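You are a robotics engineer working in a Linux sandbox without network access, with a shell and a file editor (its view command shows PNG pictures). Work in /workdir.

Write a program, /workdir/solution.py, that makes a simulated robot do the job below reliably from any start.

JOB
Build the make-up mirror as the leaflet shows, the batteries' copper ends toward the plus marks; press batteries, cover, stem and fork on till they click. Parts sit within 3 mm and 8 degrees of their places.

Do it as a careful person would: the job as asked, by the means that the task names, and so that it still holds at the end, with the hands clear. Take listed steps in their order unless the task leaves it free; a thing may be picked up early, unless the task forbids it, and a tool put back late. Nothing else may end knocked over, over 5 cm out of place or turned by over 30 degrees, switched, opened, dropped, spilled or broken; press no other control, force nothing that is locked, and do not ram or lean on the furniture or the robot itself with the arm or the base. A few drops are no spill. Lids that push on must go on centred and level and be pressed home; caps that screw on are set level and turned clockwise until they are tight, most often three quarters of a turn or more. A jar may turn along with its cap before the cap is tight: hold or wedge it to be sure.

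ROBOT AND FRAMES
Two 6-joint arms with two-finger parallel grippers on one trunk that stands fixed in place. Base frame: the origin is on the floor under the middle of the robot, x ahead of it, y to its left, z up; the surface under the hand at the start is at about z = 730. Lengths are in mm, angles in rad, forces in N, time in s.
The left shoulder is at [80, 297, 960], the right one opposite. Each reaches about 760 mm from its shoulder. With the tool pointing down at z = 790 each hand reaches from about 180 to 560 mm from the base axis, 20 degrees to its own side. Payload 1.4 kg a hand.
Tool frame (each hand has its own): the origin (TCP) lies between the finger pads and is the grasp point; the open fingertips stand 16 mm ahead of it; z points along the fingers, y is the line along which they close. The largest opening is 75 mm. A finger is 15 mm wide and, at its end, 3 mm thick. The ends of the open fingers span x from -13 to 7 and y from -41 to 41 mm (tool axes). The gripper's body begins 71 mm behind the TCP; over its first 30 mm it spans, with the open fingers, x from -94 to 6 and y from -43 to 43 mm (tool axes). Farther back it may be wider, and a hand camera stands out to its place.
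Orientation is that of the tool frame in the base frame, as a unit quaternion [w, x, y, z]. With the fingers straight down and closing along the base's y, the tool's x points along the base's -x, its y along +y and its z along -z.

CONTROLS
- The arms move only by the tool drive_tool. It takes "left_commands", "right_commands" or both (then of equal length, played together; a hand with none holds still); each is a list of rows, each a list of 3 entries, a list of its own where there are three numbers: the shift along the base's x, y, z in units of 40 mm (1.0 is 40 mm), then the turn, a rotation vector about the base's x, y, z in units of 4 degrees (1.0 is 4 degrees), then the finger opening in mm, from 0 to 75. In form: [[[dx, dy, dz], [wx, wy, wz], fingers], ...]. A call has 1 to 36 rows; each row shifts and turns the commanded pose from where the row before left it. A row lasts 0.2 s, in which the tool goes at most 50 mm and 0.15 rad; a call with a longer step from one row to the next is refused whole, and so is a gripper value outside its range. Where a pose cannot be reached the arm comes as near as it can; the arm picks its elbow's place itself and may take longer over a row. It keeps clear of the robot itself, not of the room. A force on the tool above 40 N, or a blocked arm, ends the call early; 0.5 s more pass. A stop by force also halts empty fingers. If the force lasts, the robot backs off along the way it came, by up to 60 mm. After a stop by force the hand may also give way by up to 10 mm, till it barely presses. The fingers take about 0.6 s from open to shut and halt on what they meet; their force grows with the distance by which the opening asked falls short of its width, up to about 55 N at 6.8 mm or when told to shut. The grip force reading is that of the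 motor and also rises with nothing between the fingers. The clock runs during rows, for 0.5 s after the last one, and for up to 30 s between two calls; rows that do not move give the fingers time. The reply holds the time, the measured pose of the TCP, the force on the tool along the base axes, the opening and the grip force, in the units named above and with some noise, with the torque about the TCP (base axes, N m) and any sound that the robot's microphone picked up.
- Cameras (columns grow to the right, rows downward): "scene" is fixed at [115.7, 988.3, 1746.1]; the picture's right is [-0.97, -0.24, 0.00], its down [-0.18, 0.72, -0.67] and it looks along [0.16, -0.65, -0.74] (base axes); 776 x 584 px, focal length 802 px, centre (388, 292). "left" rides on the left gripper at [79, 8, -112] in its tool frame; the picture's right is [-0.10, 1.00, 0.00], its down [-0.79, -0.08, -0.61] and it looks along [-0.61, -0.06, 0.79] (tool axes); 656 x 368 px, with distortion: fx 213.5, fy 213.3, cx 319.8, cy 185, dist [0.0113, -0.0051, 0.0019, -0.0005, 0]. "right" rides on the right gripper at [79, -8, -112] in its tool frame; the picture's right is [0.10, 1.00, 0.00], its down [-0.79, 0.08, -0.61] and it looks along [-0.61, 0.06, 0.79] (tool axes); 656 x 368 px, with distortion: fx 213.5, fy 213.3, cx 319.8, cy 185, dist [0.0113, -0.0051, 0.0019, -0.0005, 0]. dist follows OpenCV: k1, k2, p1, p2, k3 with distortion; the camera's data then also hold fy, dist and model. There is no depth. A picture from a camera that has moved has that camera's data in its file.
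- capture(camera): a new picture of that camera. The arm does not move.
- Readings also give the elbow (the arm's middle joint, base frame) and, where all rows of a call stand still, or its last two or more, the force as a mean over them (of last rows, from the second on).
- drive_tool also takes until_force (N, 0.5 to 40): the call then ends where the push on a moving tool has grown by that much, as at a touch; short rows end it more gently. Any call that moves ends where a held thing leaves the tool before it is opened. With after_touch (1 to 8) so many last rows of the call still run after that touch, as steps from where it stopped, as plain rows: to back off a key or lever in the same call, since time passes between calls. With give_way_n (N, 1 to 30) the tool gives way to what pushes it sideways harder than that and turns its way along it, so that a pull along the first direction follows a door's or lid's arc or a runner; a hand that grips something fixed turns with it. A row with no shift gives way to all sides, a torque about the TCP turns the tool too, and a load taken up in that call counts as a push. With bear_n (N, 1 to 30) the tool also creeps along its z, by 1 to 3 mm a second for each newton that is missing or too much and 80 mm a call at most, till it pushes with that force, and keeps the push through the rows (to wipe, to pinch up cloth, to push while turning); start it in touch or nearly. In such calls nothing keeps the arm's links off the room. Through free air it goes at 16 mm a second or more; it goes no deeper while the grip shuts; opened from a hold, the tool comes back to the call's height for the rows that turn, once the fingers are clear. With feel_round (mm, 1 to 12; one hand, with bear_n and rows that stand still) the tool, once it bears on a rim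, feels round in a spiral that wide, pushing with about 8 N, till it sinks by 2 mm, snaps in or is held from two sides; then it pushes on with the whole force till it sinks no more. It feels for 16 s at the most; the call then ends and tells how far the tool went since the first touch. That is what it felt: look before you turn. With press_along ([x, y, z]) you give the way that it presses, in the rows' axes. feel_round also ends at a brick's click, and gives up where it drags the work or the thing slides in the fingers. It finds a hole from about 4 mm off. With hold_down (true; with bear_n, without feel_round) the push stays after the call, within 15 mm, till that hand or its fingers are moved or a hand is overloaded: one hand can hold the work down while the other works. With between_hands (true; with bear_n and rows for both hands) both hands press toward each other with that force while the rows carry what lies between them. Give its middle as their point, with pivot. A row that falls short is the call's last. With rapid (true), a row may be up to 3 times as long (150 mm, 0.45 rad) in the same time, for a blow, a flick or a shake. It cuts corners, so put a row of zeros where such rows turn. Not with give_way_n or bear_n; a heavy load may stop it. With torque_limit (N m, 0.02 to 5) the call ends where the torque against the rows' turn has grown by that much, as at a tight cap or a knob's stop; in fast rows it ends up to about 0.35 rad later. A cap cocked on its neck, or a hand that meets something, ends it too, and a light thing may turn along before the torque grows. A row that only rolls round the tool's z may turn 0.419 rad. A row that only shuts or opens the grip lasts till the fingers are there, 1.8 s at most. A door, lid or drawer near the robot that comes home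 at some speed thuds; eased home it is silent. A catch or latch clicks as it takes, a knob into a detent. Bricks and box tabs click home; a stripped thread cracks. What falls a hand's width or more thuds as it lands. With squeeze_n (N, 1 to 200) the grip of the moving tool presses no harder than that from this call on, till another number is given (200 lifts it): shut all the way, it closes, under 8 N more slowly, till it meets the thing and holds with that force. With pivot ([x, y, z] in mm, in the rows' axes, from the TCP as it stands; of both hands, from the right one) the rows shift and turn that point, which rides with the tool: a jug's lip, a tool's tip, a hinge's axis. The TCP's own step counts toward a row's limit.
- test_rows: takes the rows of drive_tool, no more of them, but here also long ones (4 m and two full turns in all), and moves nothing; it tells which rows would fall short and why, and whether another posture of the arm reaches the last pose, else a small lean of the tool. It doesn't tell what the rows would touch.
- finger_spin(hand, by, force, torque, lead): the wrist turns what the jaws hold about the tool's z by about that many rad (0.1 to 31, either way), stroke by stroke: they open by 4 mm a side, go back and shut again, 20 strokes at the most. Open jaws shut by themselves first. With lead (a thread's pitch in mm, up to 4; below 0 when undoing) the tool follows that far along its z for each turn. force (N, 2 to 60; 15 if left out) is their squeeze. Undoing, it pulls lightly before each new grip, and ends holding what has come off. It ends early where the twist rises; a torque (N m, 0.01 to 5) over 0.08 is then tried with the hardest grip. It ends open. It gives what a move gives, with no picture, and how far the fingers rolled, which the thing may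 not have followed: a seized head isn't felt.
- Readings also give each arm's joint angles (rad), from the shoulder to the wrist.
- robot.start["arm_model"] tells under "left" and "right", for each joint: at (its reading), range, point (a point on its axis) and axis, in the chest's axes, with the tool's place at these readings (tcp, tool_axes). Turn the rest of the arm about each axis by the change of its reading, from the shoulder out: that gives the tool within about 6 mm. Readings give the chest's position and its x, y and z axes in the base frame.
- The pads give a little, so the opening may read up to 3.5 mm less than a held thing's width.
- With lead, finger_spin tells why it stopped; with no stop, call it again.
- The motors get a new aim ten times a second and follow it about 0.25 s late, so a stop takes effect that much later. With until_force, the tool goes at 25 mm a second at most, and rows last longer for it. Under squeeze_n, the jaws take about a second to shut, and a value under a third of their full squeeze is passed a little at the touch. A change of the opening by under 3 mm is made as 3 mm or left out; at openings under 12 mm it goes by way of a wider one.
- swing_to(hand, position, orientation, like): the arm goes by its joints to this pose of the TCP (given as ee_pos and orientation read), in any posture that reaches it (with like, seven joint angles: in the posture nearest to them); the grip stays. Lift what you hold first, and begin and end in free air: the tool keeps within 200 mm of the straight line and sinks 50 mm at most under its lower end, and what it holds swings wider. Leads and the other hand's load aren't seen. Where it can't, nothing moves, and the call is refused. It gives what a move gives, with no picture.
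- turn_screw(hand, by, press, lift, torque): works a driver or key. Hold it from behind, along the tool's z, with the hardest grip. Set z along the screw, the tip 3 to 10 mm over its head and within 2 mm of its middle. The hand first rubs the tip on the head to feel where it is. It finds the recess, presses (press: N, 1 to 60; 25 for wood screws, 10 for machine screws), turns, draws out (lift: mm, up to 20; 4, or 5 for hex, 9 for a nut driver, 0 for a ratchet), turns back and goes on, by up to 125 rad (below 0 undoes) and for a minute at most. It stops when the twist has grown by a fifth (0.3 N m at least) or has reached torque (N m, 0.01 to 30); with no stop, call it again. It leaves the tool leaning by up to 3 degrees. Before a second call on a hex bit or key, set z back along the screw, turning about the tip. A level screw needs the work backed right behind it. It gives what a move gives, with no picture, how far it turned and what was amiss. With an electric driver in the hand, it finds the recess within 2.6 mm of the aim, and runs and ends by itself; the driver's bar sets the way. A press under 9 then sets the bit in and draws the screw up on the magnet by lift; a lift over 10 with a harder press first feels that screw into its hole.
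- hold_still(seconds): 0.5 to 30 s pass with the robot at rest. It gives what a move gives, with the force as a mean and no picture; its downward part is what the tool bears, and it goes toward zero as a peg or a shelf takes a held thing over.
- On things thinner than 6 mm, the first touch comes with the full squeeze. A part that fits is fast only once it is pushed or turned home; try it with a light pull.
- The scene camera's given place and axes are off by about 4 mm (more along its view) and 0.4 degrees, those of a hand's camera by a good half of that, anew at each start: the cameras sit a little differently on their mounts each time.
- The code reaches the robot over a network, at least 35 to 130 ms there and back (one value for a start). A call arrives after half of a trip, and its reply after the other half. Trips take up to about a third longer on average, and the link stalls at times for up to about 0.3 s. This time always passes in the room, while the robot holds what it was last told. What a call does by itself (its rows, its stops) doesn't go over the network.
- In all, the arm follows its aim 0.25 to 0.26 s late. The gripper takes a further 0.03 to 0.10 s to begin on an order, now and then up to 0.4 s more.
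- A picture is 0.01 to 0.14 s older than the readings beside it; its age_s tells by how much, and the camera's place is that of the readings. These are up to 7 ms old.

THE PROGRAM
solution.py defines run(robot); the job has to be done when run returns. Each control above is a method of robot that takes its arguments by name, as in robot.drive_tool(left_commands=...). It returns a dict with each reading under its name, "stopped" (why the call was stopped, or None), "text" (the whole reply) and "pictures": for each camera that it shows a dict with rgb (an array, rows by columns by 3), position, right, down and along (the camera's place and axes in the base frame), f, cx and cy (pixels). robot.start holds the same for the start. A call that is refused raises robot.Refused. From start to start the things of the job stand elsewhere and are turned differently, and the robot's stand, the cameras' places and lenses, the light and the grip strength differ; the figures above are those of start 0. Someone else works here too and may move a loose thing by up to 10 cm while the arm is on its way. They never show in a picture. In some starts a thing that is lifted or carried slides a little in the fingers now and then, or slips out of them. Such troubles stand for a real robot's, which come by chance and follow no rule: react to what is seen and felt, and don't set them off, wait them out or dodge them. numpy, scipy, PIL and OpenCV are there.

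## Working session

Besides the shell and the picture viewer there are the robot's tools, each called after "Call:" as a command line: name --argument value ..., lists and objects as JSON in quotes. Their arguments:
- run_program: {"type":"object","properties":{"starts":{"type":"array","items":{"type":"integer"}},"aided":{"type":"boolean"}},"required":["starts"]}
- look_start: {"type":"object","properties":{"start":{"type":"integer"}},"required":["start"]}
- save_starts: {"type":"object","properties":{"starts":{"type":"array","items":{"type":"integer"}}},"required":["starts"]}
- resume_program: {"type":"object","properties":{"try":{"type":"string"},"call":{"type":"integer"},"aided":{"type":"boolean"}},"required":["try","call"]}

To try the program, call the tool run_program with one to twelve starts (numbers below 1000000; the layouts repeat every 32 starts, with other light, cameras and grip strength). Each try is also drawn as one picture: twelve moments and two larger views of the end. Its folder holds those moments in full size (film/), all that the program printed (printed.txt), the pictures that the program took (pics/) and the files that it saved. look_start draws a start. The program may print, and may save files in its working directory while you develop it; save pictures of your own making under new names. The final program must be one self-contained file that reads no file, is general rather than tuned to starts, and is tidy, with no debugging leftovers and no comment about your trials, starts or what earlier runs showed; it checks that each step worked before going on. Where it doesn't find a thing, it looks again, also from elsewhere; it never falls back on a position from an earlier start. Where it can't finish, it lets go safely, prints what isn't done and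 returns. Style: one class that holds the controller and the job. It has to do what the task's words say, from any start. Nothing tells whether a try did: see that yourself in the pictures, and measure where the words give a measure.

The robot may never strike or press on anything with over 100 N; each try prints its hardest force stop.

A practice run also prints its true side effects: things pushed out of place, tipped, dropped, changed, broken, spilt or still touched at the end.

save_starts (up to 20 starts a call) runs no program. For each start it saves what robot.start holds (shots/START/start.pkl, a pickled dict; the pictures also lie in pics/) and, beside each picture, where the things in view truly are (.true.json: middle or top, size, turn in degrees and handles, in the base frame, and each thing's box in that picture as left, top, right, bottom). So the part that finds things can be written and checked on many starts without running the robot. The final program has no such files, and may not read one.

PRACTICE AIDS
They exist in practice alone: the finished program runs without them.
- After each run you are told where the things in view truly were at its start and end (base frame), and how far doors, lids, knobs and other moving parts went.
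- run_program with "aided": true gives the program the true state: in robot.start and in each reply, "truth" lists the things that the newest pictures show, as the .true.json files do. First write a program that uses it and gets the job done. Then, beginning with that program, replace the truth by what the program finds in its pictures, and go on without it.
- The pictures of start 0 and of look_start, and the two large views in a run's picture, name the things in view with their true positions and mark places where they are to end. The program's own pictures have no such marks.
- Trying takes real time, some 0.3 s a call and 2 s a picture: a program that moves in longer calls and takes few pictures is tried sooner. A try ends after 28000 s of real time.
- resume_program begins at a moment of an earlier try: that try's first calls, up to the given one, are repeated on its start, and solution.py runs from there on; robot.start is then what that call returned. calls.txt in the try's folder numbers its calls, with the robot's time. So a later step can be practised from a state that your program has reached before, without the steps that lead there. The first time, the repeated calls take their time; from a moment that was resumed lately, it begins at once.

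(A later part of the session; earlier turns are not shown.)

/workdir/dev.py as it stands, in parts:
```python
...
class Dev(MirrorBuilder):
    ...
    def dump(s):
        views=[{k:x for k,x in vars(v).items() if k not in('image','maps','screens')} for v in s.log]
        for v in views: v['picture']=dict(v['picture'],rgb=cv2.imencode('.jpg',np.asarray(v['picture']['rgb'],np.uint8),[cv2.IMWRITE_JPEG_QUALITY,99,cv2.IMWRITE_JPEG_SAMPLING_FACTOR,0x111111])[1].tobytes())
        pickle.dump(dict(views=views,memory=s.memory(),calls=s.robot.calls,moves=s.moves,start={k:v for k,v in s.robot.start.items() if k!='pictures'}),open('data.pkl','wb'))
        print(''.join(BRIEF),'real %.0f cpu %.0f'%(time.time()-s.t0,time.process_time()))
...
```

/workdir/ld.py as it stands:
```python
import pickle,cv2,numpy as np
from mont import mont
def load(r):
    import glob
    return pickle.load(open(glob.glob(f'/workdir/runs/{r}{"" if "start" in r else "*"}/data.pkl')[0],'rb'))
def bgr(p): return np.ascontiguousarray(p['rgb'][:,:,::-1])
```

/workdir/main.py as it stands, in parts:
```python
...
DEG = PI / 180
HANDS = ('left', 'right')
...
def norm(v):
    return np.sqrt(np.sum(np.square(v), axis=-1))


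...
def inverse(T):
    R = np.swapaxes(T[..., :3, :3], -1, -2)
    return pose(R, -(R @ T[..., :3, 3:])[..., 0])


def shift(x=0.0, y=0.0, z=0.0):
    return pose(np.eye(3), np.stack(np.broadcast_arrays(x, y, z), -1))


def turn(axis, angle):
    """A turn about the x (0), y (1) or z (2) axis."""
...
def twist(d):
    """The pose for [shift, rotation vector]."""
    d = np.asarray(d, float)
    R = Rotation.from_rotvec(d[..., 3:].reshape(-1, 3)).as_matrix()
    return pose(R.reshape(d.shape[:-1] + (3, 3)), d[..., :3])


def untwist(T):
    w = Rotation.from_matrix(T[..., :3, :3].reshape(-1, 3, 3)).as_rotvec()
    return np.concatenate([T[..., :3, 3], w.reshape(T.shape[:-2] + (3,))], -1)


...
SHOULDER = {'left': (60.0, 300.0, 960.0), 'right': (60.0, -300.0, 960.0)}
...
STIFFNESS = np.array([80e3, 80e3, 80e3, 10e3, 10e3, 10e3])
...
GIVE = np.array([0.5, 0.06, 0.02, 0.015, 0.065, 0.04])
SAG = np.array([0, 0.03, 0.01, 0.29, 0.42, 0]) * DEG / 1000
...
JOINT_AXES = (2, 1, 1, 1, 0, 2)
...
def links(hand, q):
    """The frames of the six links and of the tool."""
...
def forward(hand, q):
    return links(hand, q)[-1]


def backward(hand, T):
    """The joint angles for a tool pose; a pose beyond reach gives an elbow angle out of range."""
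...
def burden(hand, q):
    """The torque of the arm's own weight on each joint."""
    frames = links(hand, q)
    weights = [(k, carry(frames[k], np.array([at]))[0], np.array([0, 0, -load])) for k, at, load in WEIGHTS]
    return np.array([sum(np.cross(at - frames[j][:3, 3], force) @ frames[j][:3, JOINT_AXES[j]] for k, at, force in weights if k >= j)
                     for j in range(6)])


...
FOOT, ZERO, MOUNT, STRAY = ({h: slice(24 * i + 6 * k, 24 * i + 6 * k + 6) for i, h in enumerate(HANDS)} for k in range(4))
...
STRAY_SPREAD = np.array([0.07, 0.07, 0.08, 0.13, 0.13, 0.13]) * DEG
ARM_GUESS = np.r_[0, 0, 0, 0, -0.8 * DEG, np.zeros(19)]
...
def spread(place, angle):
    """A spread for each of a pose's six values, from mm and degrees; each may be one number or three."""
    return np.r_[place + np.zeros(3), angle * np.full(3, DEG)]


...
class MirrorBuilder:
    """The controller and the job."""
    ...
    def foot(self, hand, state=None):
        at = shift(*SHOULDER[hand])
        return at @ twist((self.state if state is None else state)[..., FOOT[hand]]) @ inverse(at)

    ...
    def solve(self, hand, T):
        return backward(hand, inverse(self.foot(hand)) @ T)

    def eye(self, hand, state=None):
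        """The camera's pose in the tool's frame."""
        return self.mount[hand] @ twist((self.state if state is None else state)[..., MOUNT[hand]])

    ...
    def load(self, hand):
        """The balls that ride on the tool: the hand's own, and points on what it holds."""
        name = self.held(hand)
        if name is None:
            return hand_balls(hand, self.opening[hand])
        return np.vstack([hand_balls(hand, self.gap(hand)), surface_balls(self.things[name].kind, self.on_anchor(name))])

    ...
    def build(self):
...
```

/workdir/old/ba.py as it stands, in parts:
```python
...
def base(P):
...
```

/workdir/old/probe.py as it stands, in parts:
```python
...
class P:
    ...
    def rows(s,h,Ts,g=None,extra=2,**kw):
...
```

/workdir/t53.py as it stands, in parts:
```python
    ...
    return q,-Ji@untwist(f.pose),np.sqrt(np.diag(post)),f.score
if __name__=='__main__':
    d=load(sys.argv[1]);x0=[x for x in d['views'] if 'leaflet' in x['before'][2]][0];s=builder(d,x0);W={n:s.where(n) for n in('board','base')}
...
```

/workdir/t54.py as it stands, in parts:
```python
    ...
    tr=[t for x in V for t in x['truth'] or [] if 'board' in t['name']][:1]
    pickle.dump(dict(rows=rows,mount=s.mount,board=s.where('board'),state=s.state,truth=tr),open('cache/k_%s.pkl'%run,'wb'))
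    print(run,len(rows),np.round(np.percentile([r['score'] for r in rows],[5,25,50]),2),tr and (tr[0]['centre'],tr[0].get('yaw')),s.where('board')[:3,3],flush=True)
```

```bash
cd /workdir && cat > t55.py <<'EOF'
"""which error terms explain the camera poses: marginal likelihood over runs"""
from dv import *
import sys
from scipy.optimize import minimize
from scipy.linalg import block_diag
np.set_printoptions(precision=2)
def play(hist,half):
    p=hist[0].copy()
    for q in hist: p=np.clip(p,q-half,q+half)
    return (p-hist[-1])/half
def prepare(run):
    D=pickle.load(open('cache/k_%s.pkl'%run,'rb'));s=MirrorBuilder.__new__(MirrorBuilder);s.mount=D['mount'];s.state=D['state'].copy();out=[]
    for r in D['rows']:
        if r['score']<.4 or r['support']<60: continue
        h,q=r['h'],r['q'];tau=burden(h,q);Q=q+SAG*tau+s.state[ZERO[h]];F=[s.foot(h)@f for f in links(h,Q)];C=F[-1]@s.eye(h)
        def about(T): return untwist(inverse(C)@T@twist(np.eye(6)*1e-4)@inverse(T)@C).T/1e-4
        A=[about(f) for f in F[:6]];J=np.stack([A[k][:,3+JOINT_AXES[k]] for k in range(6)],1)*DEG
        e=untwist(inverse(C)@D['board']@inverse(r['M']))
        R=np.linalg.inv(.5*r['info']+np.diag(spread(20,5)**-2.))+np.diag(spread(.1,.02)**2)
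        W=np.linalg.cholesky(np.linalg.inv(R)).T;S=np.diag(spread(1,1))
        out.append(Record(call=r['call'],h=h,q=q,Q=Q,tau=tau/1000,e=W@e,J=W@J,A=[W@a@S for a in A],board=W@about(D['board'])@S,foot=W@about(shift(*SHOULDER[h]))@S,mount=W@S,hist=r['hist'],W=W,C=C,
                          lag=-(r['bent']-q-SAG*tau)/GIVE/DEG,held=r['held'],zero=s.state[ZERO[h]]/DEG,tool=about(F[-1]),F=F))
    return out
MID=np.array([0,.7,1.4,.7,0,0])
G={'foot':(lambda r:r.foot,[5,5,5,.4,.4,.3]),'zero':(lambda r:r.J,[1]*6),'mount':(lambda r:r.mount,[2,2,2,.3,.3,.3])}
X={'sag':(lambda r:r.J*r.tau,[1e-3,.03,.03,.1,.2,1e-3]),'lag':(lambda r:r.J*r.lag,[.3,.1,.1,.1,.1,.1]),'play':(lambda r:r.J*play(r.hist,.17*DEG),[.15]*6),
   'gsign':(lambda r:r.J*np.tanh(r.tau/.03),[1e-3,1e-3,1e-3,.2,.2,.2]),'scale':(lambda r:r.J*(r.q-MID),[.3]*6),'quad':(lambda r:r.J*(r.q-MID)**2,[.3]*6),
   'links':(lambda r:np.hstack(r.A[:5]),[1,1,1,.2,.2,.2]*5)}
def design(rows,groups):
    B=np.vstack([np.hstack([r.board]+[f(r)*np.array(sd)*(r.h==h) for f,sd in groups.values() for h in HANDS]) for r in rows])
    B[:,:6]*=[20,20,.3,.02,.02,3];return B
def nll(rows,groups,stray,full=False):
    B=design(rows,groups);e=np.concatenate([r.e for r in rows]);ld=0
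    for i,r in enumerate(rows):
        L=np.linalg.cholesky(np.eye(6)+(r.J*stray**2)@r.J.T);k=slice(6*i,6*i+6);B[k]=np.linalg.solve(L,B[k]);e[k]=np.linalg.solve(L,e[k]);ld+=np.log(np.diag(L)).sum()
    w=np.ones(len(rows))
    for _ in range(4):
        ww=np.repeat(w,6);H=np.eye(B.shape[1])+(B.T*ww)@B;x=np.linalg.solve(H,B.T@(ww*e));c=((e-B@x)**2).reshape(-1,6).sum(1);w=12/(6+c)
    v=6*np.log(1+c/6).sum()+.5*x@x+.5*np.linalg.slogdet(H)[1]+ld
    if not full: return v
    P={};k=6
    for n,(f,sd) in groups.items(): P[n]=x[k:k+2*len(sd)].reshape(2,-1)*sd;k+=2*len(sd)
    return v,P,c
RUNS=[f[8:-4] for f in sorted(glob.glob('cache/k_*'))];DATA=[prepare(r) for r in RUNS]
if __name__=='__main__':
    st=STRAY_SPREAD/DEG*.6;base=np.array([nll(d,G,st) for d in DATA]);print([r[-2:] for r in RUNS],[len(d) for d in DATA],base.astype(int))
    for n in X: print(n,(base-[nll(d,{**G,n:X[n]},st) for d in DATA]).astype(int))
    full=np.array([nll(d,{**G,**X},st) for d in DATA]);print('all',(base-full).astype(int))
    for n in X: print('without',n,(np.array([nll(d,{**G,**{k:v for k,v in X.items() if k!=n}},st) for d in DATA])-full).astype(int))
EOF
export OMP_NUM_THREADS=1 OPENBLAS_NUM_THREADS=1; time python t55.py
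```

```text
['32', '33', '33', '35', '32', '35', '36', '37', '73', '76'] [52, 154, 50, 126, 32, 36, 58, 88, 62, 66] [ 505 1048  442  848  298  322  556  781  532  916]
sag [ 1 10 -1 11  3  3  1  4  8 10]
lag [ 88 298  49 142  30  53 152 168 126  91]
play [ 85 179  36 121  33  50 127 133 111  74]
gsign [20 26  6  8 19  2  5 16 15  0]
scale [ 3 37 -5 12  0  8  2  9  2 20]
quad [-3 46 -7  0  0  2 14 -3  0  3]
links [ 4 26 21 49 -6 -7 11 15  1 67]
all [ 93 297  45 172   4  15 116 153  85 147]
without sag [ 0  0  0  0  0  0  0 -1  0  1]
without lag [25 56  5 18 -2 -2 17 22 11  8]
without play [  7  -3 -10   8   0  -3  -7  -7 -13  -7]
without gsign [ 3 12  0  2 -1 -2  2  8  0 -2]
without scale [ -6  -6  -3  -5  -6  -6  -5  -7 -10   4]
without quad [-11  -8  -7  -6  -8  -7 -10  -6  -8   4]
without links [-13 -12  -2  -6 -10 -13 -16  -9 -19  37]
real	0m7.105s
user	0m7.004s
sys	0m0.084s
```

```bash
cd /workdir && cat > t56.py <<'EOF'
from t55 import *
np.set_printoptions(precision=2,linewidth=200)
st=STRAY_SPREAD/DEG*.6
M={**G,'lag':X['lag'],'play':X['play'],'gsign':X['gsign'],'sag':X['sag']}
R=[nll(d,M,st,True) for d in DATA]
for n in('lag','play','gsign','sag'):
    P=np.vstack([r[1][n] for r in R]);print(n,'mean',P.mean(0),'sd',P.std(0))
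for run,d,r in zip(RUNS,DATA,R): print(run,'%.1f'%np.median(r[2]),[(x.call,x.h[0],int(c),int(x.q[2]/DEG)) for x,c in zip(d,r[2]) if c>30][:22])
d=DATA[-1];v,P,c=nll(d,{**M,'links':X['links']},st,True);print(P['links'].reshape(2,5,6)[1]);print([(x.call,x.h[0],int(c)) for x,c in zip(d,c) if c>30])
EOF
export OMP_NUM_THREADS=1 OPENBLAS_NUM_THREADS=1; time python t56.py
```

```text
lag mean [-0.28 -0.04 -0.02 -0.02 -0.04 -0.04] sd [0.19 0.03 0.04 0.04 0.04 0.04]
play mean [ 0.08  0.02 -0.    0.01  0.03  0.01] sd [0.05 0.03 0.03 0.04 0.03 0.05]
gsign mean [ 0.    0.   -0.    0.07  0.07 -0.02] sd [0.   0.   0.   0.06 0.05 0.1 ]
sag mean [ 0.    0.01 -0.    0.01 -0.01 -0.  ] sd [0.   0.02 0.01 0.07 0.14 0.  ]
026_start32 1.9 []
026_start33 1.0 []
027_start33 2.9 []
027_start35 0.5 []
028_start32 1.4 []
028_start35 1.0 []
028_start36 1.5 []
028_start37 2.0 [(46, 'l', 254, 24)]
029_start73 1.3 []
029_start76 9.0 [(16, 'r', 41, 53), (52, 'l', 1004, 26), (59, 'l', 270, 35), (65, 'l', 106, 37), (81, 'l', 54, 39), (93, 'r', 126, 43), (95, 'r', 158, 45), (146, 'r', 201, 41), (148, 'r', 359, 40), (159, 'r', 147, 43), (162, 'r', 120, 48), (197, 'l', 42, 56), (238, 'r', 39, 72)]
[[-1.22  0.25 -0.05  0.08 -0.    0.01]
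 [ 0.14  0.25 -3.85  0.01 -0.   -0.09]
 [-0.76  0.25  0.07  0.04 -0.03 -0.08]
 [ 0.06  0.25  0.07  0.01  0.01 -0.1 ]
 [ 0.06  0.34  0.06 -0.   -0.03 -0.02]]
[(52, 'l', 714), (59, 'l', 142), (65, 'l', 33), (84, 'r', 42), (93, 'r', 79), (95, 'r', 68), (146, 'r', 139), (148, 'r', 234), (159, 'r', 102), (162, 'r', 68), (197, 'l', 39)]
real	0m1.973s
user	0m1.931s
sys	0m0.040s
```

```bash
cd /workdir && cat > t57.py <<'EOF'
from t55 import *
np.set_printoptions(precision=1,linewidth=200)
st=STRAY_SPREAD/DEG*.6
M={**G,'lag':X['lag'],'gsign':X['gsign']}
for run,d in zip(RUNS,DATA):
    D=pickle.load(open('cache/k_%s.pkl'%run,'rb'))
    B=design(d,M);e=np.concatenate([r.e for r in d]);use=np.repeat([r.q[2]>62*DEG for r in d],6)
    N=block_diag(*[np.linalg.inv(np.eye(6)+(r.J*st**2)@r.J.T) for r in d])*np.outer(use,use)
    x=np.linalg.solve(np.eye(B.shape[1])+B.T@N@B,B.T@N@e);res=(e-B@x).reshape(-1,6)
    board=D['board']@twist(-x[:6]*[20,20,.3,.02,.02,3]*spread(1,1));gauge=(np.array(D['truth'][0]['centre'])-board[:3,3])*(1,1,0)
    for i,h in enumerate(HANDS):
        foot=D['state'][FOOT[h]]/spread(1,1)+x[6+6*i:12+6*i]*G['foot'][1];foot[:3]+=gauge;zero=D['state'][ZERO[h]]/DEG+x[18+6*i:24+6*i]
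        print(run[-2:],h[0],'foot',foot,'zero',zero)
        seen=[]
        for r,k in sorted(zip(d,res),key=lambda a:a[0].q[2]):
            if r.h==h and r.q[2]<58*DEG and norm(foot[:3])>9 and not any(abs(r.q[2]-a)<2*DEG for a in seen):
                seen.append(r.q[2]);t=np.linalg.solve(r.tool,np.linalg.solve(r.W,k));T=r.F[-1]
                print('     ',r.call,np.rint(r.q/DEG).astype(int),'reach %d'%norm(forward(h,r.q)[:3,3]-SHOULDER[h]),T[:3,:3]@t[:3],T[:3,:3]@t[3:]/DEG)
EOF
export OMP_NUM_THREADS=1 OPENBLAS_NUM_THREADS=1; python t57.py
```

```text
32 l foot [-3.6  1.2  0.5 -0.1 -0.4 -0. ] zero [-0.1  0.1 -0.4 -0.7  0.2  0.4]
32 r foot [ 5.3  3.1  1.7 -0.2 -1.3 -0. ] zero [-0.3  0.8  0.6  0.4  0.7  2.4]
33 l foot [ 0.9  1.2 -0.4  0.1 -1.3 -0. ] zero [-0.3  1.  -0.3  0.3  0.7  2.2]
33 r foot [ 8.   2.4 -1.2  0.1 -0.9  0. ] zero [-0.1  0.6 -0.1  2.1 -0.5  2.5]
33 l foot [ 2.1  1.4 -0.5 -0.2 -1.1 -0. ] zero [-0.2  1.2 -0.5  0.5  0.8  2.3]
33 r foot [11.1  4.1  1.7 -0.  -0.4 -0. ] zero [-0.3  0.4 -0.2  2.4 -0.5  2.9]
      221 [ -8  60  45  82  29 -75] reach 485 [ 2.5  0.2 -2.6] [-0.1  0.4 -0.2]
      227 [ -5  57  51  77  30 -79] reach 486 [ 2.9  0.1 -4.7] [-0.2  0.6 -0.3]
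35 l foot [ 4.6 -1.   0.1  0.1 -1.2  0. ] zero [-0.   0.6  0.4  0.7  0.4 -0.8]
35 r foot [-11.3   0.2   0.4  -0.1  -0.3   0. ] zero [ 0.6 -0.3 -0.2 -2.6 -1.5 -0.2]
      10 [ 49  52  38  80   9 -33] reach 478 [ 0.4 -1.8  0.5] [0.2 0.1 0.1]
32 l foot [-3.8  1.6  1.6  0.  -0.3 -0. ] zero [-0.2  0.1 -0.3 -0.8  0.2  0.4]
32 r foot [ 4.4  1.7  0.2 -0.2 -1.1 -0. ] zero [-0.2  0.6  0.1  1.1  0.5  2.5]
35 l foot [ 5.  -1.4  0.5 -0.  -1.3 -0. ] zero [ 0.   0.8  0.5  0.6  0.4 -0.7]
35 r foot [-11.5  -0.3   2.9   0.   -0.3   0. ] zero [ 0.5  0.1 -0.1 -2.9 -1.5 -0.1]
      10 [ 26  54  51  75  37 -17] reach 460 [-0.8 -0.  -0.7] [-0.   0.2  0.1]
36 l foot [ 7.6 -4.8  0.1 -0.1 -0.8  0. ] zero [-0.3  0.5 -0.1  1.9  1.9 -2.1]
36 r foot [ 6.9 -6.9 -0.5  0.  -0.9 -0. ] zero [ 0.1  0.5 -0.   0.9  0.5 -6. ]
      20 [ 46  50  41  74  -7 -91] reach 534 [ 1.2 -1.   0.5] [-0.1  0.1 -0.1]
      115 [40 61 47 50 -2  0] reach 565 [ 1.3 -0.5 -0.3] [-0.2 -0.1 -0.1]
      117 [40 62 50 47 -2 -1] reach 570 [ 0.9 -0.3 -0.1] [-0.1 -0.1 -0.1]
      126 [39 55 57 46 -2 -1] reach 550 [0.5 0.1 0.2] [-0.1 -0.   0.1]
37 l foot [-12.1   0.5  -0.2  -0.2  -1.3   0. ] zero [ 0.1  0.4  0.3 -2.6 -0.   1. ]
      46 [-27  78  25  54  -7 -41] reach 619 [ 2.3  0.1 -5.6] [ 0.2  0.6 -0.1]
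      41 [-27  72  39  49  -7 -41] reach 604 [-0.6  1.8 -1.2] [0.1 0.1 0.1]
      75 [-13  63  45  70  -9  26] reach 493 [-0.4  0.3 -0.7] [-0.1 -0.  -0.2]
      77 [-14  67  47  65  -9  26] reach 510 [-0.4  0.4 -0.8] [-0.1  0.  -0.1]
      124 [-30  58  52  64 -13 -57] reach 516 [-0.4  0.7 -0.1] [ 0.2 -0.1 -0.1]
      155 [-29  57  54  63 -13 -58] reach 512 [-0.9  0.3  0.1] [ 0.3 -0.2 -0. ]
      218 [ 2 61 57 58 -3  6] reach 502 [-4.6 -0.4  1.6] [ 0.6 -0.9  0.6]
37 r foot [-6.2 -2.4  1.8 -0.4 -1.3 -0. ] zero [-0.2  0.8  0.  -1.8  1.8  1.8]
73 l foot [ 3.3  1.3 -0.6 -0.  -0.9 -0. ] zero [-0.1  0.6 -0.3  1.1  0.3  0.5]
73 r foot [-2.8  3.3  1.2 -0.1 -1.1  0. ] zero [ 0.1  0.3  0.5 -1.3 -0.2  4.3]
76 l foot [-9.6  8.6  1.2  0.  -0.4 -0. ] zero [-0.1 -0.1 -0.2 -2.7 -2.4 -1.6]
      52 [-31  73  26  66  -6 -56] reach 582 [13.1 11.3 -4. ] [0.2 0.4 1.4]
      59 [-30  69  36  58 -11 -57] reach 587 [ 8.2  8.  -3.1] [0.1 0.3 0.9]
      65 [-30  68  38  59 -10 -56] reach 579 [ 5.6  6.1 -3.2] [0.2 0.4 0.7]
      228 [-18  56  42  69  18 109] reach 561 [ 3.   2.  -1.3] [0.1 0.  0.5]
      47 [-29  65  45  53 -14 -57] reach 580 [ 2.4  3.1 -1.2] [0.1 0.  0.3]
      31 [-10  50  47  73   1 110] reach 529 [ 0.3 -0.1 -0.4] [-0.   0.   0.1]
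      120 [-19  64  53  56 -20 115] reach 576 [-0.5  0.5  0.1] [ 0.  -0.1  0. ]
      136 [-17  60  56  58 -21 113] reach 559 [-3.5 -0.7 -0.5] [ 0.1 -0.4  0.2]
76 r foot [19.8  6.3 -7.6 -0.4 -0.6  0. ] zero [-0.2 -0.4 -0.2  6.1 -1.1  1.6]
      148 [24 66 41 58  7 37] reach 563 [-13.4  -5.    0.4] [ 0.1  0.2 -0.3]
      159 [24 61 44 59  7 37] reach 550 [-11.3  -3.7   1.3] [ 0.   0.1 -0.3]
      95 [38 64 46 48  6 54] reach 595 [-8.6 -4.7  0.2] [ 0.1  0.3 -0.6]
      162 [24 59 48 50  9 40] reach 571 [-10.1  -3.5   0.6] [ 0.  -0.2 -0.2]
      105 [38 58 52 47  5 54] reach 580 [-5.8 -2.7  0.8] [ 0.1  0.  -0.3]
      91 [ 53  60  56  48  -5 -38] reach 553 [-2.2 -0.6  0.8] [-0.   0.   0.1]
```

```bash
cd /workdir && cat > t58.py <<'EOF'
from dv import *
import sys
np.set_printoptions(precision=1,linewidth=200)
run,hand=sys.argv[1:3]
D=pickle.load(open('cache/k_%s.pkl'%run,'rb'));B=D['board'].copy();B[:2,3]=D['truth'][0]['centre'][:2];last=None
for r in sorted(D['rows'],key=lambda r:r['q'][2]):
    h=r['h']
    if h[0]!=hand or r['score']<.4 or last is not None and norm(last-r['q'])<float(sys.argv[3]): continue
    last=r['q'];T=B@inverse(r['M'])@inverse(D['mount'][h]@twist(D['state'][MOUNT[h]]));F=forward(h,r['q'])
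    print(r['call'],np.rint(r['q']/DEG).astype(int),np.rint(F[:3,3]).astype(int),'dp',np.rint(T[:3,3]-F[:3,3]).astype(int),'dq',(backward(h,T)-r['q'])/DEG)
EOF
python t58.py 029_start76 r .12; python t58.py 029_start76 l .08 | head -16
```

```text
148 [24 66 41 58  7 37] [558 -82 810] dp [-14 -17  -4] dq [-0.5  3.  -5.3  8.4 -1.5  1.7]
234 [ 45  72  44  10 -18  -6] [574 149 814] dp [  5  -7 -24] dq [ -0.3  15.6 -29.8  20.3  -1.1   2.3]
159 [24 61 44 59  7 37] [555 -91 838] dp [-14 -13  -7] dq [ 0.   4.  -6.7  9.  -1.7  1.7]
93 [38 62 44 52  6 54] [525  36 839] dp [ -7 -18  -9] dq [-0.4  4.3 -7.4  9.5 -1.6  2. ]
162 [24 59 48 50  9 40] [572 -72 847] dp [-10 -16 -10] dq [-0.4  3.6 -5.6  8.1 -1.9  1.9]
105 [38 58 52 47  5 54] [522  30 840] dp [ -4 -16 -12] dq [-0.5  4.9 -7.9  9.4 -1.6  2.2]
16 [  15   43   53   71  -25 -108] [ 568 -195  952] dp [-7 -7 -7] dq [ -0.1   7.5 -13.1  12.   -1.4   1.3]
91 [ 53  60  56  48  -5 -38] [371 127 796] dp [  6 -21 -11] dq [-1.2  5.8 -9.4  9.8 -1.4  3.1]
164 [ 37  57  59  25 -48 -60] [601 -12 874] dp [  2 -11 -15] dq [-0.7  5.4 -8.9  8.7 -1.   3. ]
18 [ -27   45   65   73   37 -109] [ 533 -391  936] dp [ 1 12 -4] dq [ 1.8  3.3 -5.6  5.9 -1.2 -0.6]
244 [ 45  63  67 -14 -18  -2] [568 142 831] dp [  6 -11 -30] dq [-0.8  5.  -7.8  9.1 -0.3  3.1]
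20 [-17  47  68  66  48 -21] [ 498 -294  920] dp [2 6 0] dq [ 1.2  3.7 -6.7  6.4 -1.6 -0.4]
232 [ 47  58  69  -4 -21  -8] [542 133 837] dp [  8 -12 -23] dq [-0.9  4.9 -8.   8.9 -0.7  3.1]
215 [ 46  58  73  -7 -17 -17] [531 138 818] dp [  9 -15 -23] dq [-1.2  4.4 -7.   8.5 -0.5  3.1]
238 [ 46  62  73 -20 -18  -3] [555 140 813] dp [  3 -11 -25] dq [-0.6  3.3 -5.   7.4 -0.1  3.4]
247 [  18   34   73   59   31 -110] [480 -38 980] dp [ -1  -4 -12] dq [ 0.1  3.8 -5.3  6.4 -2.   1.8]
181 [ 18  50  76  72 -26 -99] [ 435 -211  801] dp [ 1 -7  4] dq [-0.4  5.4 -9.1  8.9 -1.3  1.9]
176 [ 15  46  85  66 -27 -95] [ 425 -241  793] dp [ 1 -2  4] dq [ 0.4  5.  -8.4  8.6 -1.5  1.2]
236 [ 48  53  86 -23 -21  -4] [519 127 835] dp [  8 -14 -27] dq [-1.1  3.5 -5.   7.8 -0.3  3.1]
10 [ -6  27 101  39  43 -52] [ 455 -202  921] dp [ 3  5 -6] dq [ 1.3  3.6 -5.4  6.  -2.   0.2]
173 [ 14  37 104   1 -14  14] [ 547 -226  806] dp [ -1  -5 -15] dq [ 0.1  4.5 -6.4  8.1 -1.4  2. ]
14 [ 13  13 106  27 -17 -90] [ 511 -207  946] dp [  0  -3 -14] dq [ 0.2  4.6 -5.7  7.  -1.7  1.4]
168 [ 15  36 108  -1 -13  13] [ 530 -223  795] dp [ -1  -3 -11] dq [ 0.3  4.  -6.4  8.3 -1.4  2. ]
183 [-13  32 108  39  23 -65] [ 420 -282  821] dp [ 0  7 -4] dq [ 1.7  3.6 -5.3  6.1 -1.6  0.1]
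190 [-10  36 111  31  23 -69] [ 421 -255  792] dp [ 1  4 -6] dq [ 1.3  3.8 -5.8  6.6 -1.6  0.4]
166 [ 16  28 111   3 -14  12] [ 510 -218  831] dp [  0  -4 -11] dq [ 0.2  4.1 -5.8  7.4 -1.4  2. ]
185 [-11  36 112  30  23 -67] [ 420 -263  785] dp [ 2  3 -3] dq [ 1.2  3.5 -6.   7.  -1.5  0.5]
144 [ -7  24 118  24   8  43] [ 403 -350  797] dp [-4  5 -4] dq [ 1.6  3.4 -4.6  6.4 -1.8  0.2]
138 [ -8  17 119  30   8  44] [ 394 -355  835] dp [-3  4 -5] dq [ 1.5  3.9 -4.5  5.8 -1.8 -0. ]
140 [ -7  24 120  23   8  43] [ 398 -351  794] dp [-5  3 -3] dq [ 1.3  3.1 -4.3  6.3 -1.8  0.1]
193 [ 28  33 124 -53   4   0] [528 -35 883] dp [ 14  -6 -29] dq [-1.1  3.7 -6.2  9.5  0.1  2.4]
67 [ 25  33 127 -29   9 -96] [469 -32 824] dp [  8  -4 -26] dq [-0.4  3.9 -6.1  8.4 -1.3  2.3]
12 [  6   9 133 -13  24 -71] [ 461 -155  920] dp [  8   0 -22] dq [ 0.7  4.5 -4.7  5.6 -2.5  1.4]
54 [  26   35  148  -78    4 -100] [441 -54 874] dp [ 20  -3 -29] dq [-1.1  2.2 -5.6  9.4 -0.7  2.5]
52 [-31  73  26  66  -6 -56] [555  29 814] dp [11  8 -2] dq [ 1.8 -3.7  8.1 -6.9 -2.2 -1.9]
59 [-30  69  36  58 -11 -57] [555  22 809] dp [6 4 0] dq [ 1.3 -4.   8.4 -7.  -2.2 -1.8]
230 [ 19  72  38  75 -44 105] [601 333 851] dp [-2  9  8] dq [ 1.4 -3.9  7.5 -6.3 -2.3 -3. ]
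65 [-30  68  38  59 -10 -56] [547  25 808] dp [ 3  1 -1] dq [ 0.9 -4.   8.5 -6.9 -2.2 -1.8]
81 [-28  64  40  62 -12 -58] [542  45 830] dp [ 2 -1  0] dq [ 0.5 -4.3  8.6 -6.9 -2.  -1.7]
228 [-18  56  42  69  18 109] [595 143 896] dp [2 2 3] dq [ 1.  -3.8  7.  -6.  -2.4 -1.9]
45 [-28  64  43  57 -13 -57] [551  40 822] dp [ 1 -2  2] dq [ 0.4 -4.3  8.4 -6.8 -2.1 -1.9]
47 [-29  65  45  53 -14 -57] [549  30 801] dp [ 1 -1  3] dq [ 0.6 -4.3  8.4 -6.9 -2.  -1.7]
33 [-43  51  46  81  44   2] [457  83 961] dp [-5 -2 -6] dq [ 0.  -4.2  7.5 -6.  -2.5 -1.3]
31 [-10  50  47  73   1 110] [573 174 923] dp [-1  0  5] dq [ 0.8 -4.1  7.  -5.8 -2.4 -2.2]
120 [-19  64  53  56 -20 115] [545  30 806] dp [-3  1  7] dq [ 0.6 -3.9  7.4 -6.3 -2.  -2. ]
136 [-17  60  56  58 -21 113] [542  51 823] dp [-6 -1  6] dq [ 0.2 -4.7  9.  -7.5 -1.8 -1.7]
197 [-14  63  57  30 -46  68] [573  22 859] dp [-7  5  8] dq [ 0.7 -3.5  6.8 -6.  -2.4 -1.4]
226 [  2  44  65  59 -24   8] [522 244 899] dp [-2  3  5] dq [ 0.9 -3.8  6.  -5.2 -2.1 -2.3]
23 [-20  30  76  56  -3  31] [460 117 936] dp [ 0 -1  4] dq [ 0.5 -2.7  3.8 -4.  -2.2 -2. ]
29 [ 26  38  77  56 -40  94] [536 372 946] dp [-2  7  9] dq [ 1.4 -1.2  1.4 -2.  -2.4 -3.4]
```

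```bash
cd /workdir && python t58.py 028_start37 l .08 | head -9; echo;  python t58.py 028_start36 r .08 | head -5; echo; python t58.py 027_start35 r .08 | head -4; echo; python t58.py 026_start33 r .08 | head -4
```

```text
46 [-27  78  25  54  -7 -41] [592  34 787] dp [-1 -1 -3] dq [-0.1 -5.3 11.7 -8.1  0.3  1. ]
41 [-27  72  39  49  -7 -41] [576  45 775] dp [-3  3  3] dq [-0.  -5.4 10.7 -7.6  0.6  1.2]
75 [-13  63  45  70  -9  26] [509 146 822] dp [-4 -2  1] dq [-0.3 -5.6 10.2 -7.5 -0.   1.1]
81 [-15  68  45  67  -9  27] [509 136 785] dp [-4  0  0] dq [-0.1 -5.4 10.4 -7.7  0.2  1.2]
39 [-26  62  49  48  -7 -41] [565  59 812] dp [-4 -1  4] dq [-0.4 -4.6  8.4 -6.2  0.6  1.1]
35 [-25  45  49  75   0 -78] [524 128 949] dp [-4  2  5] dq [-0.1 -4.8  7.5 -5.5  0.5  1.3]
124 [-30  58  52  64 -13 -57] [489  45 826] dp [-4 -2  2] dq [-0.6 -4.3  7.7 -6.1  0.9  1.5]
99 [-38  58  55  62   6 -51] [473  38 823] dp [-3 -1  1] dq [-0.4 -3.6  6.5 -5.3  0.5  1.6]
211 [ 3 58 55 64 -2  6] [522 315 818] dp [-4 -1  0] dq [ 0.  -5.4  9.7 -7.5 -0.   1.1]

20 [ 46  50  41  74  -7 -91] [413 101 950] dp [ 8 -7 -2] dq [-1.1  1.  -1.5  2.   0.2 -5. ]
22 [ 25  63  42  57  49 -36] [474  54 912] dp [ 4 -2  3] dq [-0.5  3.9 -7.8  6.6 -0.  -4.5]
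115 [40 61 47 50 -2  0] [486  47 826] dp [ 1 -7 -4] dq [-1.   0.7 -0.7  1.4 -0.1 -5. ]
126 [39 55 57 46 -2 -1] [477  37 835] dp [-1 -5 -4] dq [-0.8  0.7 -0.5  1.3  0.1 -4.9]
162 [22 57 69 -1 65 84] [589  53 901] dp [ 1 -8 -8] dq [-0.9  1.2 -2.4  4.1  0.6 -4. ]

10 [ 49  52  38  80   9 -33] [337  90 941] dp [-4  5  0] dq [ 1.3 -4.1  7.4 -5.9 -1.7 -0.9]
278 [27 61 64 29 34  8] [506  24 787] dp [-2  3  1] dq [ 1.  -2.4  4.5 -4.5 -2.3 -0.5]
12 [  2  45  71  81  52 -10] [ 419 -154  940] dp [-6  1 -7] dq [ 0.6 -3.   4.9 -4.9 -1.8 -0.3]
22 [  53   34   84   38  -12 -103] [369 123 900] dp [-5  7  6] dq [ 1.5 -1.4  2.  -2.7 -1.7 -1.3]

599 [ -8  60  44  82  29 -76] [ 542 -248  892] dp [-2  4  2] dq [ 0.7  2.6 -5.5  4.3 -0.6  1.8]
605 [ -5  58  49  78  30 -80] [ 536 -218  886] dp [-2  2 -1] dq [ 0.4  2.1 -3.9  3.3 -0.6  1.9]
14 [ 3 44 52 77 -1 33] [ 504 -308  941] dp [-1 -4  0] dq [-0.2  3.3 -5.6  4.9 -0.5  2.4]
607 [  24   36   56   78   29 -112] [ 448   -1 1032] dp [-2  0 -1] dq [ 0.3  2.7 -5.1  4.6 -1.2  2.3]
```

```bash
cd /workdir && cat > t59.py <<'EOF'
"""the foot's shift realised through the joints, with a limit"""
from dv import *
import sys
from scipy.optimize import least_squares
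np.set_printoptions(precision=1,linewidth=200)
def jac(h,q):
    F=links(h,q);p=F[-1][...,:3,3];ax=np.stack([F[k][...,:3,JOINT_AXES[k]] for k in range(6)],-1);o=np.stack([f[...,:3,3] for f in F[:6]],-1)
    return np.concatenate([np.cross(ax,p[...,None]-o,axis=-2)/1000,ax],-2),F[-1]
def err(G,T): return np.concatenate([(G[...,:3,3]-T[...,:3,3])/1000,untwist(G@inverse(T))[...,3:]],-1)
def dls(J,e,lam): Jt=np.swapaxes(J,-1,-2);return (Jt@np.linalg.solve(J@Jt+lam**2*np.eye(6),e[...,None]))[...,0]
def correct(h,q,foot,o):
    J,T=jac(h,q);G=foot@T;d=0*q
    for k in range(o['it']):
        if k: J,T=jac(h,q+d)
        d=d+dls(J,err(G,T),o['lam'])
        if o.get('each') or k==o['it']-1: d=np.clip(d,-o['L'],o['L']) if o['p']=='clip' else d*np.minimum(1,o['L']/np.linalg.norm(d,o['p'],axis=-1))[...,None]
    return d
def true_tool(h,Q,f,o):
    at=shift(*SHOULDER[h]);foot=at@twist(f)@inverse(at);rest=np.eye(4)
    if o['side']=='none': return foot@forward(h,Q)
    if o.get('split'): rest=at@twist(f*[0,0,0,1,1,1])@inverse(at);foot=shift(*f[:3])
    q=Q+correct(h,Q,foot,o)
    if o['side']=='true':
        for _ in range(7): q=Q-correct(h,q,inverse(foot),o)
    return rest@forward(h,q)
SD=np.r_[12,10,4,np.array([.3,.4,.1,.6,.6,.6,3,2,3])*DEG,1.7,1.7,2.2,[.2*DEG]*3,.1*DEG]
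def data(run):
    D=pickle.load(open('cache/k_%s.pkl'%run,'rb'));A={}
    for h in HANDS:
        R=[r for r in D['rows'] if r['h']==h and r['score']>.4 and r['support']>60];W=[]
        for r in R:
            C=forward(h,r['q'])@D['mount'][h];J=untwist(inverse(C)@forward(h,r['q']+1e-4*np.eye(6))@D['mount'][h]).T/1e-4
            W.append(np.linalg.cholesky(np.linalg.inv(np.linalg.inv(.5*r['info']+np.diag(spread(20,5)**-2.))+np.diag(spread(.1,.02)**2)+(J*(.5*STRAY_SPREAD)**2)@J.T)).T)
        A[h]=Record(Q=np.array([r['bent'] for r in R]),q=np.array([r['q'] for r in R]),M=inverse(np.array([r['M'] for r in R])),W=np.array(W),calls=[r['call'] for r in R],R=R)
    B=D['board'].copy();B[:2,3]=D['truth'][0]['centre'][:2]
    return Record(A=A,B=B,mount=D['mount'],x=np.r_[np.concatenate([np.r_[D['state'][24*i:24*i+18]-ARM_GUESS[:18],0]/SD for i in(0,1)]),0,0,0])
def resid(x,d,o):
    B=d.B@shift(*x[38:40]*.6)@turn(2,x[40]*DEG);out=[]
    for i,h in enumerate(HANDS):
        p=x[19*i:19*i+19]*SD;a=d.A[h];Q=a.Q+p[6:12];Q[:,0]+=p[18]*(a.Q-a.q)[:,0]/(.16*DEG)
        C=true_tool(h,Q,p[:6]+ARM_GUESS[:6],o)@d.mount[h]@twist(p[12:18]);out.append((a.W@untwist(inverse(C)@B@a.M)[...,None])[...,0])
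    return np.vstack(out)
def fit(d,o,free=()):
    def f(x):
        r=resid(x,d,dict(o,**dict(zip(free,x[41:]))));c=(r**2).sum(1,keepdims=True)+1e-9;return np.r_[(r*np.sqrt(12*np.log(1+c/6)/c)).ravel(),x[:41]]
    s=least_squares(f,np.r_[d.x,[o[k] for k in free]],max_nfev=14,x_scale=np.r_[np.ones(41),[.02]*len(free)]);return s.cost,s.x
if __name__=='__main__':
    ds=[data(r) for r in('029_start76','028_start37')]
    O=[dict(side='none',L=.2,lam=.01)]+[dict(side=s,it=it,p=p,L=.2,lam=.01) for s in sys.argv[1:] for it in(1,3) for p in(2,np.inf)]
    for o in O: print(o,[(int(c),np.round(x[41:],3).tolist()) for c,x in[fit(d,o,('L','lam')) for d in ds]],flush=True)
EOF
export OMP_NUM_THREADS=1 OPENBLAS_NUM_THREADS=1; (python t59.py read & python t59.py true; wait)
```

```text
{'side': 'none', 'L': 0.2, 'lam': 0.01} [(611, [72.8, 92.365]), (327, [48.175, -8.653])]
{'side': 'none', 'L': 0.2, 'lam': 0.01} [(611, [72.8, 92.365]), (327, [48.175, -8.653])]
{'side': 'read', 'it': 1, 'p': 2, 'L': 0.2, 'lam': 0.01} [(403, [0.183, 0.001]), (296, [0.215, 0.014])]
{'side': 'read', 'it': 1, 'p': inf, 'L': 0.2, 'lam': 0.01} [(403, [0.148, -0.002]), (299, [0.18, 0.014])]
{'side': 'read', 'it': 3, 'p': 2, 'L': 0.2, 'lam': 0.01} [(435, [0.184, -0.051]), (326, [0.54, -0.038])]
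{'side': 'true', 'it': 1, 'p': 2, 'L': 0.2, 'lam': 0.01} [(467, [0.176, 0.025]), (333, [0.194, -0.002])]
{'side': 'read', 'it': 3, 'p': inf, 'L': 0.2, 'lam': 0.01} [(433, [0.149, 0.05]), (306, [0.162, -0.02])]
{'side': 'true', 'it': 1, 'p': inf, 'L': 0.2, 'lam': 0.01} [(467, [0.152, 0.027]), (334, [0.162, -0.001])]
{'side': 'true', 'it': 3, 'p': 2, 'L': 0.2, 'lam': 0.01} [(415, [0.187, 0.002]), (306, [0.21, 0.027])]
{'side': 'true', 'it': 3, 'p': inf, 'L': 0.2, 'lam': 0.01} [(415, [0.15, 0.002]), (314, [0.162, 0.029])]
```

```bash
cd /workdir && python - <<'EOF'
s=open('t59.py').read()
s=s.replace("[.2*DEG]*3,.1*DEG]","[.2*DEG]*3,.1*DEG,2*DEG]").replace("ARM_GUESS[:18],0]/SD","ARM_GUESS[:18],0,0]/SD").replace("x[38:40]","x[40:42]").replace("x[40]*DEG","x[42]*DEG").replace("x[19*i:19*i+19]*SD;","x[20*i:20*i+20]*SD;p[5]-=p[19];p[6]+=p[19];").replace("41","43")
s=s.replace("Q=a.Q+p[6:12];","Q=a.Q+p[6:12];o=dict(o,raw=a.q);")
s=s.replace("    q=Q+correct(h,Q,foot,o)\n","    q=Q+correct(h,o['raw'] if o['side']=='raw' else Q,foot,o)\n")
s=s[:s.index("    O=[dict(side='none'")]+"""    O=[dict(side=s,it=it,p=p,L=.17,lam=.01) for s,it in eval(sys.argv[1]) for p in(2,np.inf)]
    for o in O: print(o,[(int(c),np.round(x[43:],3).tolist(),2*x[[19,39]]) for c,x in[fit(d,o,('L','lam')) for d in ds]],flush=True)
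"""
open('t59.py','w').write(s)
EOF
export OMP_NUM_THREADS=1 OPENBLAS_NUM_THREADS=1; (python t59.py "[('read',1),('raw',1),('read',3),('raw',3)]" & python t59.py "[('true',1),('true',3)]"; wait)
```

```text
{'side': 'read', 'it': 1, 'p': 2, 'L': 0.17, 'lam': 0.01} [(294, [0.183, 0.013], array([ 2.9, -0.8])), (303, [0.289, 0.023], array([-5.8,  1.4]))]
{'side': 'read', 'it': 1, 'p': inf, 'L': 0.17, 'lam': 0.01} [(288, [0.146, 0.004], array([ 2.2, -0.8])), (295, [0.169, 0.013], array([-0.2,  0.5]))]
{'side': 'raw', 'it': 1, 'p': 2, 'L': 0.17, 'lam': 0.01} [(284, [0.181, 0.014], array([ 3. , -0.8])), (291, [0.222, 0.014], array([-0.2,  0.2]))]
{'side': 'true', 'it': 1, 'p': 2, 'L': 0.17, 'lam': 0.01} [(374, [0.178, 0.019], array([ 4.3, -0.8])), (332, [0.209, -0.0], array([ 0.4, -0.2]))]
{'side': 'raw', 'it': 1, 'p': inf, 'L': 0.17, 'lam': 0.01} [(280, [0.148, 0.016], array([ 3. , -0.9])), (292, [0.172, 0.014], array([-0.2,  0.2]))]
{'side': 'read', 'it': 3, 'p': 2, 'L': 0.17, 'lam': 0.01} [(315, [0.193, 0.041], array([ 4.2, -0.8])), (306, [0.23, 0.003], array([-0.2,  0.1]))]
{'side': 'true', 'it': 1, 'p': inf, 'L': 0.17, 'lam': 0.01} [(448, [0.147, 0.026], array([ 1.4, -0.7])), (345, [0.252, -0.0], array([ 0.1, -0.3]))]
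{'side': 'read', 'it': 3, 'p': inf, 'L': 0.17, 'lam': 0.01} [(314, [0.152, 0.042], array([ 3.9, -0.8])), (325, [1.92, -0.038], array([ 0.5, -0. ]))]
{'side': 'raw', 'it': 3, 'p': 2, 'L': 0.17, 'lam': 0.01} [(307, [0.192, 0.041], array([ 4.3, -0.8])), (305, [0.232, 0.001], array([-0.1, -0.1]))]
{'side': 'raw', 'it': 3, 'p': inf, 'L': 0.17, 'lam': 0.01} [(306, [0.15, 0.042], array([ 4. , -0.8])), (305, [0.186, -0.01], array([-0.1, -0.1]))]
{'side': 'true', 'it': 3, 'p': 2, 'L': 0.17, 'lam': 0.01} [(309, [0.187, -0.018], array([ 2.4, -0.8])), (305, [0.241, 0.024], array([-0.2,  0.2]))]
{'side': 'true', 'it': 3, 'p': inf, 'L': 0.17, 'lam': 0.01} [(309, [0.152, 0.019], array([ 2.4, -0.8])), (307, [0.163, 0.027], array([-0.2,  0.2]))]
```

```bash
cd /workdir && cat > t60.py <<'EOF'
from t59 import *
RUNS=[f[8:-4] for f in sorted(glob.glob('cache/k_*'))]
o=dict(side='raw',it=1,p=np.inf,L=.15,lam=.01)
if __name__=='__main__':
  for run in RUNS[int(sys.argv[1])::2]:
    d=data(run);c0,_=fit(d,dict(side='none'));c,x=fit(d,o);r=resid(x,d,o)
    B=np.stack([(resid(x+1e-3*e,d,o)-r)/1e-3 for e in np.eye(43)],-1);rows=[];k=0
    for i,h in enumerate(HANDS):
        a=d.A[h]
        for R,W in zip(a.R,a.W):
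            q=R['q'];C=forward(h,q)@d.mount[h];J=-untwist(inverse(C)@forward(h,q+1e-4*np.eye(6))@d.mount[h]).T/1e-4*DEG;tau=burden(h,q)
            W2=np.linalg.cholesky(np.linalg.inv(np.linalg.inv(.5*R['info']+np.diag(spread(20,5)**-2.))+np.diag(spread(.1,.02)**2))).T;U=W2@np.linalg.inv(W)
            rows.append(dict(call=R['call'],i=i,q=q,g=tau/1000,lag=-(R['bent']-q-SAG*tau)/GIVE,J=W2@J,B=U@B[k],e=U@(r[k]-B[k]@x)-W2@J@(R['bent']-q)/DEG,hist=R['hist'],held=R['held']));k+=1
    pickle.dump(rows,open('cache/l_%s.pkl'%run,'wb'));print(run,len(rows),int(c0),int(c),2*x[[19,39]],flush=True)
EOF
cat > t61.py <<'EOF'
from dv import *
from t55 import play
from scipy.optimize import minimize
np.set_printoptions(precision=3,linewidth=200)
DATA=[]
for f in sorted(glob.glob('cache/l_*')):
    R=pickle.load(open(f,'rb'));d=Record(**{k:np.array([r[k] for r in R]) for k in('call','i','q','g','lag','J','B','e')});d.name=f[8:-4]
    d.tau=d.lag*STIFFNESS/1000-d.g;d.play=np.array([play(r['hist'],.17*DEG) for r in R]);DATA.append(d)
def nll(d,F,stray,full=False,scale=1):
    """F: list of (values n x 6, mean 6, sd 6)"""
    e=d.e+sum((d.J@(v*m)[...,None])[...,0] for v,m,s in F)
    B=np.concatenate([d.B]+[(d.J*(v*s*(d.i==i)[:,None])[:,None])[...,np.asarray(s)>0] for v,m,s in F for i in(0,1)],-1)
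    L=np.linalg.cholesky(scale**2*np.eye(6)+(d.J*stray**2)@np.swapaxes(d.J,1,2));Li=np.linalg.inv(L);B=(Li@B).reshape(-1,B.shape[-1]);e=(Li@e[...,None]).ravel();w=np.ones(len(d.e))
    for _ in range(3):
        ww=np.repeat(w,6);H=np.eye(B.shape[1])+(B.T*ww)@B;x=-np.linalg.solve(H,B.T@(ww*e));c=((e+B@x)**2).reshape(-1,6).sum(1);w=12/(6+c)
    v=6*np.log(1+c/6).sum()+.5*x@x+.5*np.linalg.slogdet(H)[1]+np.log(np.diagonal(L,0,1,2)).sum()
    return (v,x,c) if full else v
Z=np.zeros(6)
def old(d): return [(d.g,SAG*1000/DEG,Z),(d.lag/DEG,-GIVE,Z)]
def opt(label,build,x0,sc):
    x0=np.r_[np.log([.04,.04,.04,.07,.07,.07,.6]),x0];sc=np.r_[[.1]*7,sc]
    s=minimize(lambda z:sum(nll(d,build(d,(x0+z*sc)[7:]),np.exp((x0+z*sc)[:6]),scale=np.exp((x0+z*sc)[6])) for d in DATA),0*x0,method='L-BFGS-B',options=dict(maxiter=25,eps=1e-4))
    x=x0+s.x*sc;print(label,int(s.fun),'stray',np.exp(x[:7]));print(x[7:].reshape(-1,6),flush=True);return x
if __name__=='__main__':
    import sys
    if sys.argv[1]=='0':
        opt('old',lambda d,x:old(d),[],[])
        opt('tanh',lambda d,x:[(-d.tau,x[:6],Z),(-np.tanh(d.tau/np.exp(x[12:])),x[6:12],Z)],np.r_[.03,.03,.01,.29,.4,.3,[.1]*6,np.log([.2,1,1,.1,.1,.1])],np.r_[.01,.003,.003,.02,.02,.1,[.01]*6,[.3]*6])
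    else:
        opt('play',lambda d,x:[(-d.tau,x[:6],Z),(np.c_[d.play[:,0],-np.tanh(d.tau/np.exp(x[12:]))[:,1:]],x[6:12],Z)],np.r_[.03,.03,.01,.29,.4,.3,[.1]*6,np.log([.2,1,1,.1,.1,.1])],np.r_[.01,.003,.003,.02,.02,.1,[.01]*6,[.3]*6])
EOF
export OMP_NUM_THREADS=1 OPENBLAS_NUM_THREADS=1; (python t60.py 0 & python t60.py 1; wait); time (python t61.py 0 > o1.txt & python t61.py 1 >o2.txt; wait); cat o1.txt o2.txt
```

```text
026_start32 52 221 221 [-0.  -0.1]
026_start33 154 330 327 [0.3 1.8]
027_start33 50 196 201 [0.2 0.1]
027_start35 126 282 290 [ 0.4 -0.1]
028_start32 32 110 110 [ 0.4 -0.2]
028_start35 36 92 92 [ 1.5 -0. ]
028_start36 58 171 174 [0.  0.1]
028_start37 88 327 297 [-0.2  0.2]
029_start73 62 162 160 [ 2.6 -2.5]
029_start76 66 611 278 [ 2.5 -0.8]
old 4124 stray [0.063 0.03  0.004 0.081 0.059 0.054 0.432]
[]
tanh 3686 stray [0.057 0.024 0.013 0.053 0.037 0.045 0.438]
[[ 0.066  0.038  0.021  0.21   0.123 -0.212]
 [ 0.192  0.085  0.111  0.143  0.217  0.083]
 [-0.909 -0.268  1.132 -1.754 -1.359 -2.644]]
play 3650 stray [0.051 0.024 0.011 0.054 0.04  0.048 0.437]
[[ 0.172  0.038  0.022  0.205  0.042 -0.229]
 [ 0.06   0.079  0.108  0.144  0.282  0.088]
 [-1.609 -0.448  1.12  -1.725 -1.187 -2.629]]
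real	0m4.906s
user	0m8.996s
sys	0m0.100s
```

```bash
cd /workdir && sed -i 's/maxiter=25/maxiter=80/' t61.py && cat > t62.py <<'EOF'
from t61 import *
c0=[.06,.038,.02,.2,.15,.1];p0=[.19,.1,.1,.14,.2,.08];t0=np.log([.4,.7,.7,.17,.2,.1]);sc=[.01,.003,.003,.02,.02,.1]+[.01]*6+[.3]*6
T=lambda d,x:-np.tanh(d.tau/np.exp(x[12:18]))
opt('tanh+play',lambda d,x:[(-d.tau,x[:6],Z),(T(d,x),x[6:12],Z),(d.play,x[18:],Z)],np.r_[c0,p0,t0,Z],sc+[.01]*6)
opt('tanh+lag',lambda d,x:[(-d.tau,x[:6],Z),(T(d,x),x[6:12],Z),(d.lag/DEG,x[18:],Z)],np.r_[c0,p0,t0,Z],sc+[.01]*6)
opt('sds',lambda d,x:[(-d.tau,x[:6],np.abs(x[18:24])+1e-6),(T(d,x),x[6:12],np.abs(x[24:])+1e-6)],np.r_[c0,p0,t0,np.array(c0)*.3,[.04]*6],sc+sc[:12])
MID=np.array([0,.7,1.4,.7,0,0])
opt('scale',lambda d,x:[(-d.tau,x[:6],Z),(T(d,x),x[6:12],Z),(d.q-MID,x[18:24],np.abs(x[24:30])+1e-6),((d.q-MID)**2,x[30:36],np.abs(x[36:])+1e-6)],np.r_[c0,p0,t0,Z,[.1]*6,Z,[.1]*6],sc+[.02]*24)
EOF
export OMP_NUM_THREADS=1 OPENBLAS_NUM_THREADS=1; time python t62.py
```

```text
tanh+play 3607 stray [0.049 0.024 0.012 0.052 0.039 0.047 0.437]
[[ 0.066  0.035  0.025  0.207  0.065 -0.338]
 [ 0.114  0.012  0.117  0.161  0.248  0.105]
 [-1.059 -0.594 -1.738 -1.639 -1.238 -2.443]
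 [ 0.052  0.008 -0.003 -0.018  0.013  0.004]]
tanh+lag 3639 stray [0.057 0.026 0.001 0.051 0.037 0.045 0.438]
[[ 0.036  0.038  0.001  0.244  0.148 -1.869]
 [ 0.229  0.011  0.13   0.174  0.215  0.086]
 [-0.812 -0.821 -0.467 -1.577 -1.397 -2.499]
 [ 0.017 -0.001 -0.033  0.04   0.011 -0.296]]
sds 3602 stray [0.057 0.02  0.001 0.05  0.033 0.047 0.422]
[[ 0.07   0.039  0.024  0.201  0.17  -0.238]
 [ 0.156  0.053 -0.08   0.14   0.187  0.091]
 [-1.127 -1.349 -3.082 -1.722 -1.45  -2.557]
 [ 0.005  0.009  0.008  0.061  0.097  0.001]
 [ 0.049  0.324  0.337  0.034  0.034  0.017]]
scale 3459 stray [0.052 0.025 0.003 0.046 0.032 0.042 0.403]
[[-0.053  0.04   0.036  0.211  0.119 -0.282]
 [ 0.311  0.032  0.1    0.18   0.161  0.112]
 [-0.606  0.129 -1.792 -1.522 -1.686 -2.24 ]
 [ 0.019  0.142  0.219  0.131 -0.101  0.011]
 [ 0.078  0.113  0.062  0.062  0.112  0.031]
 [ 0.011  0.043 -0.066  0.061  0.003  0.001]
 [ 0.05  -0.003  0.     0.082  0.033  0.015]]
real	1m11.611s
user	1m11.459s
sys	0m0.050s
```

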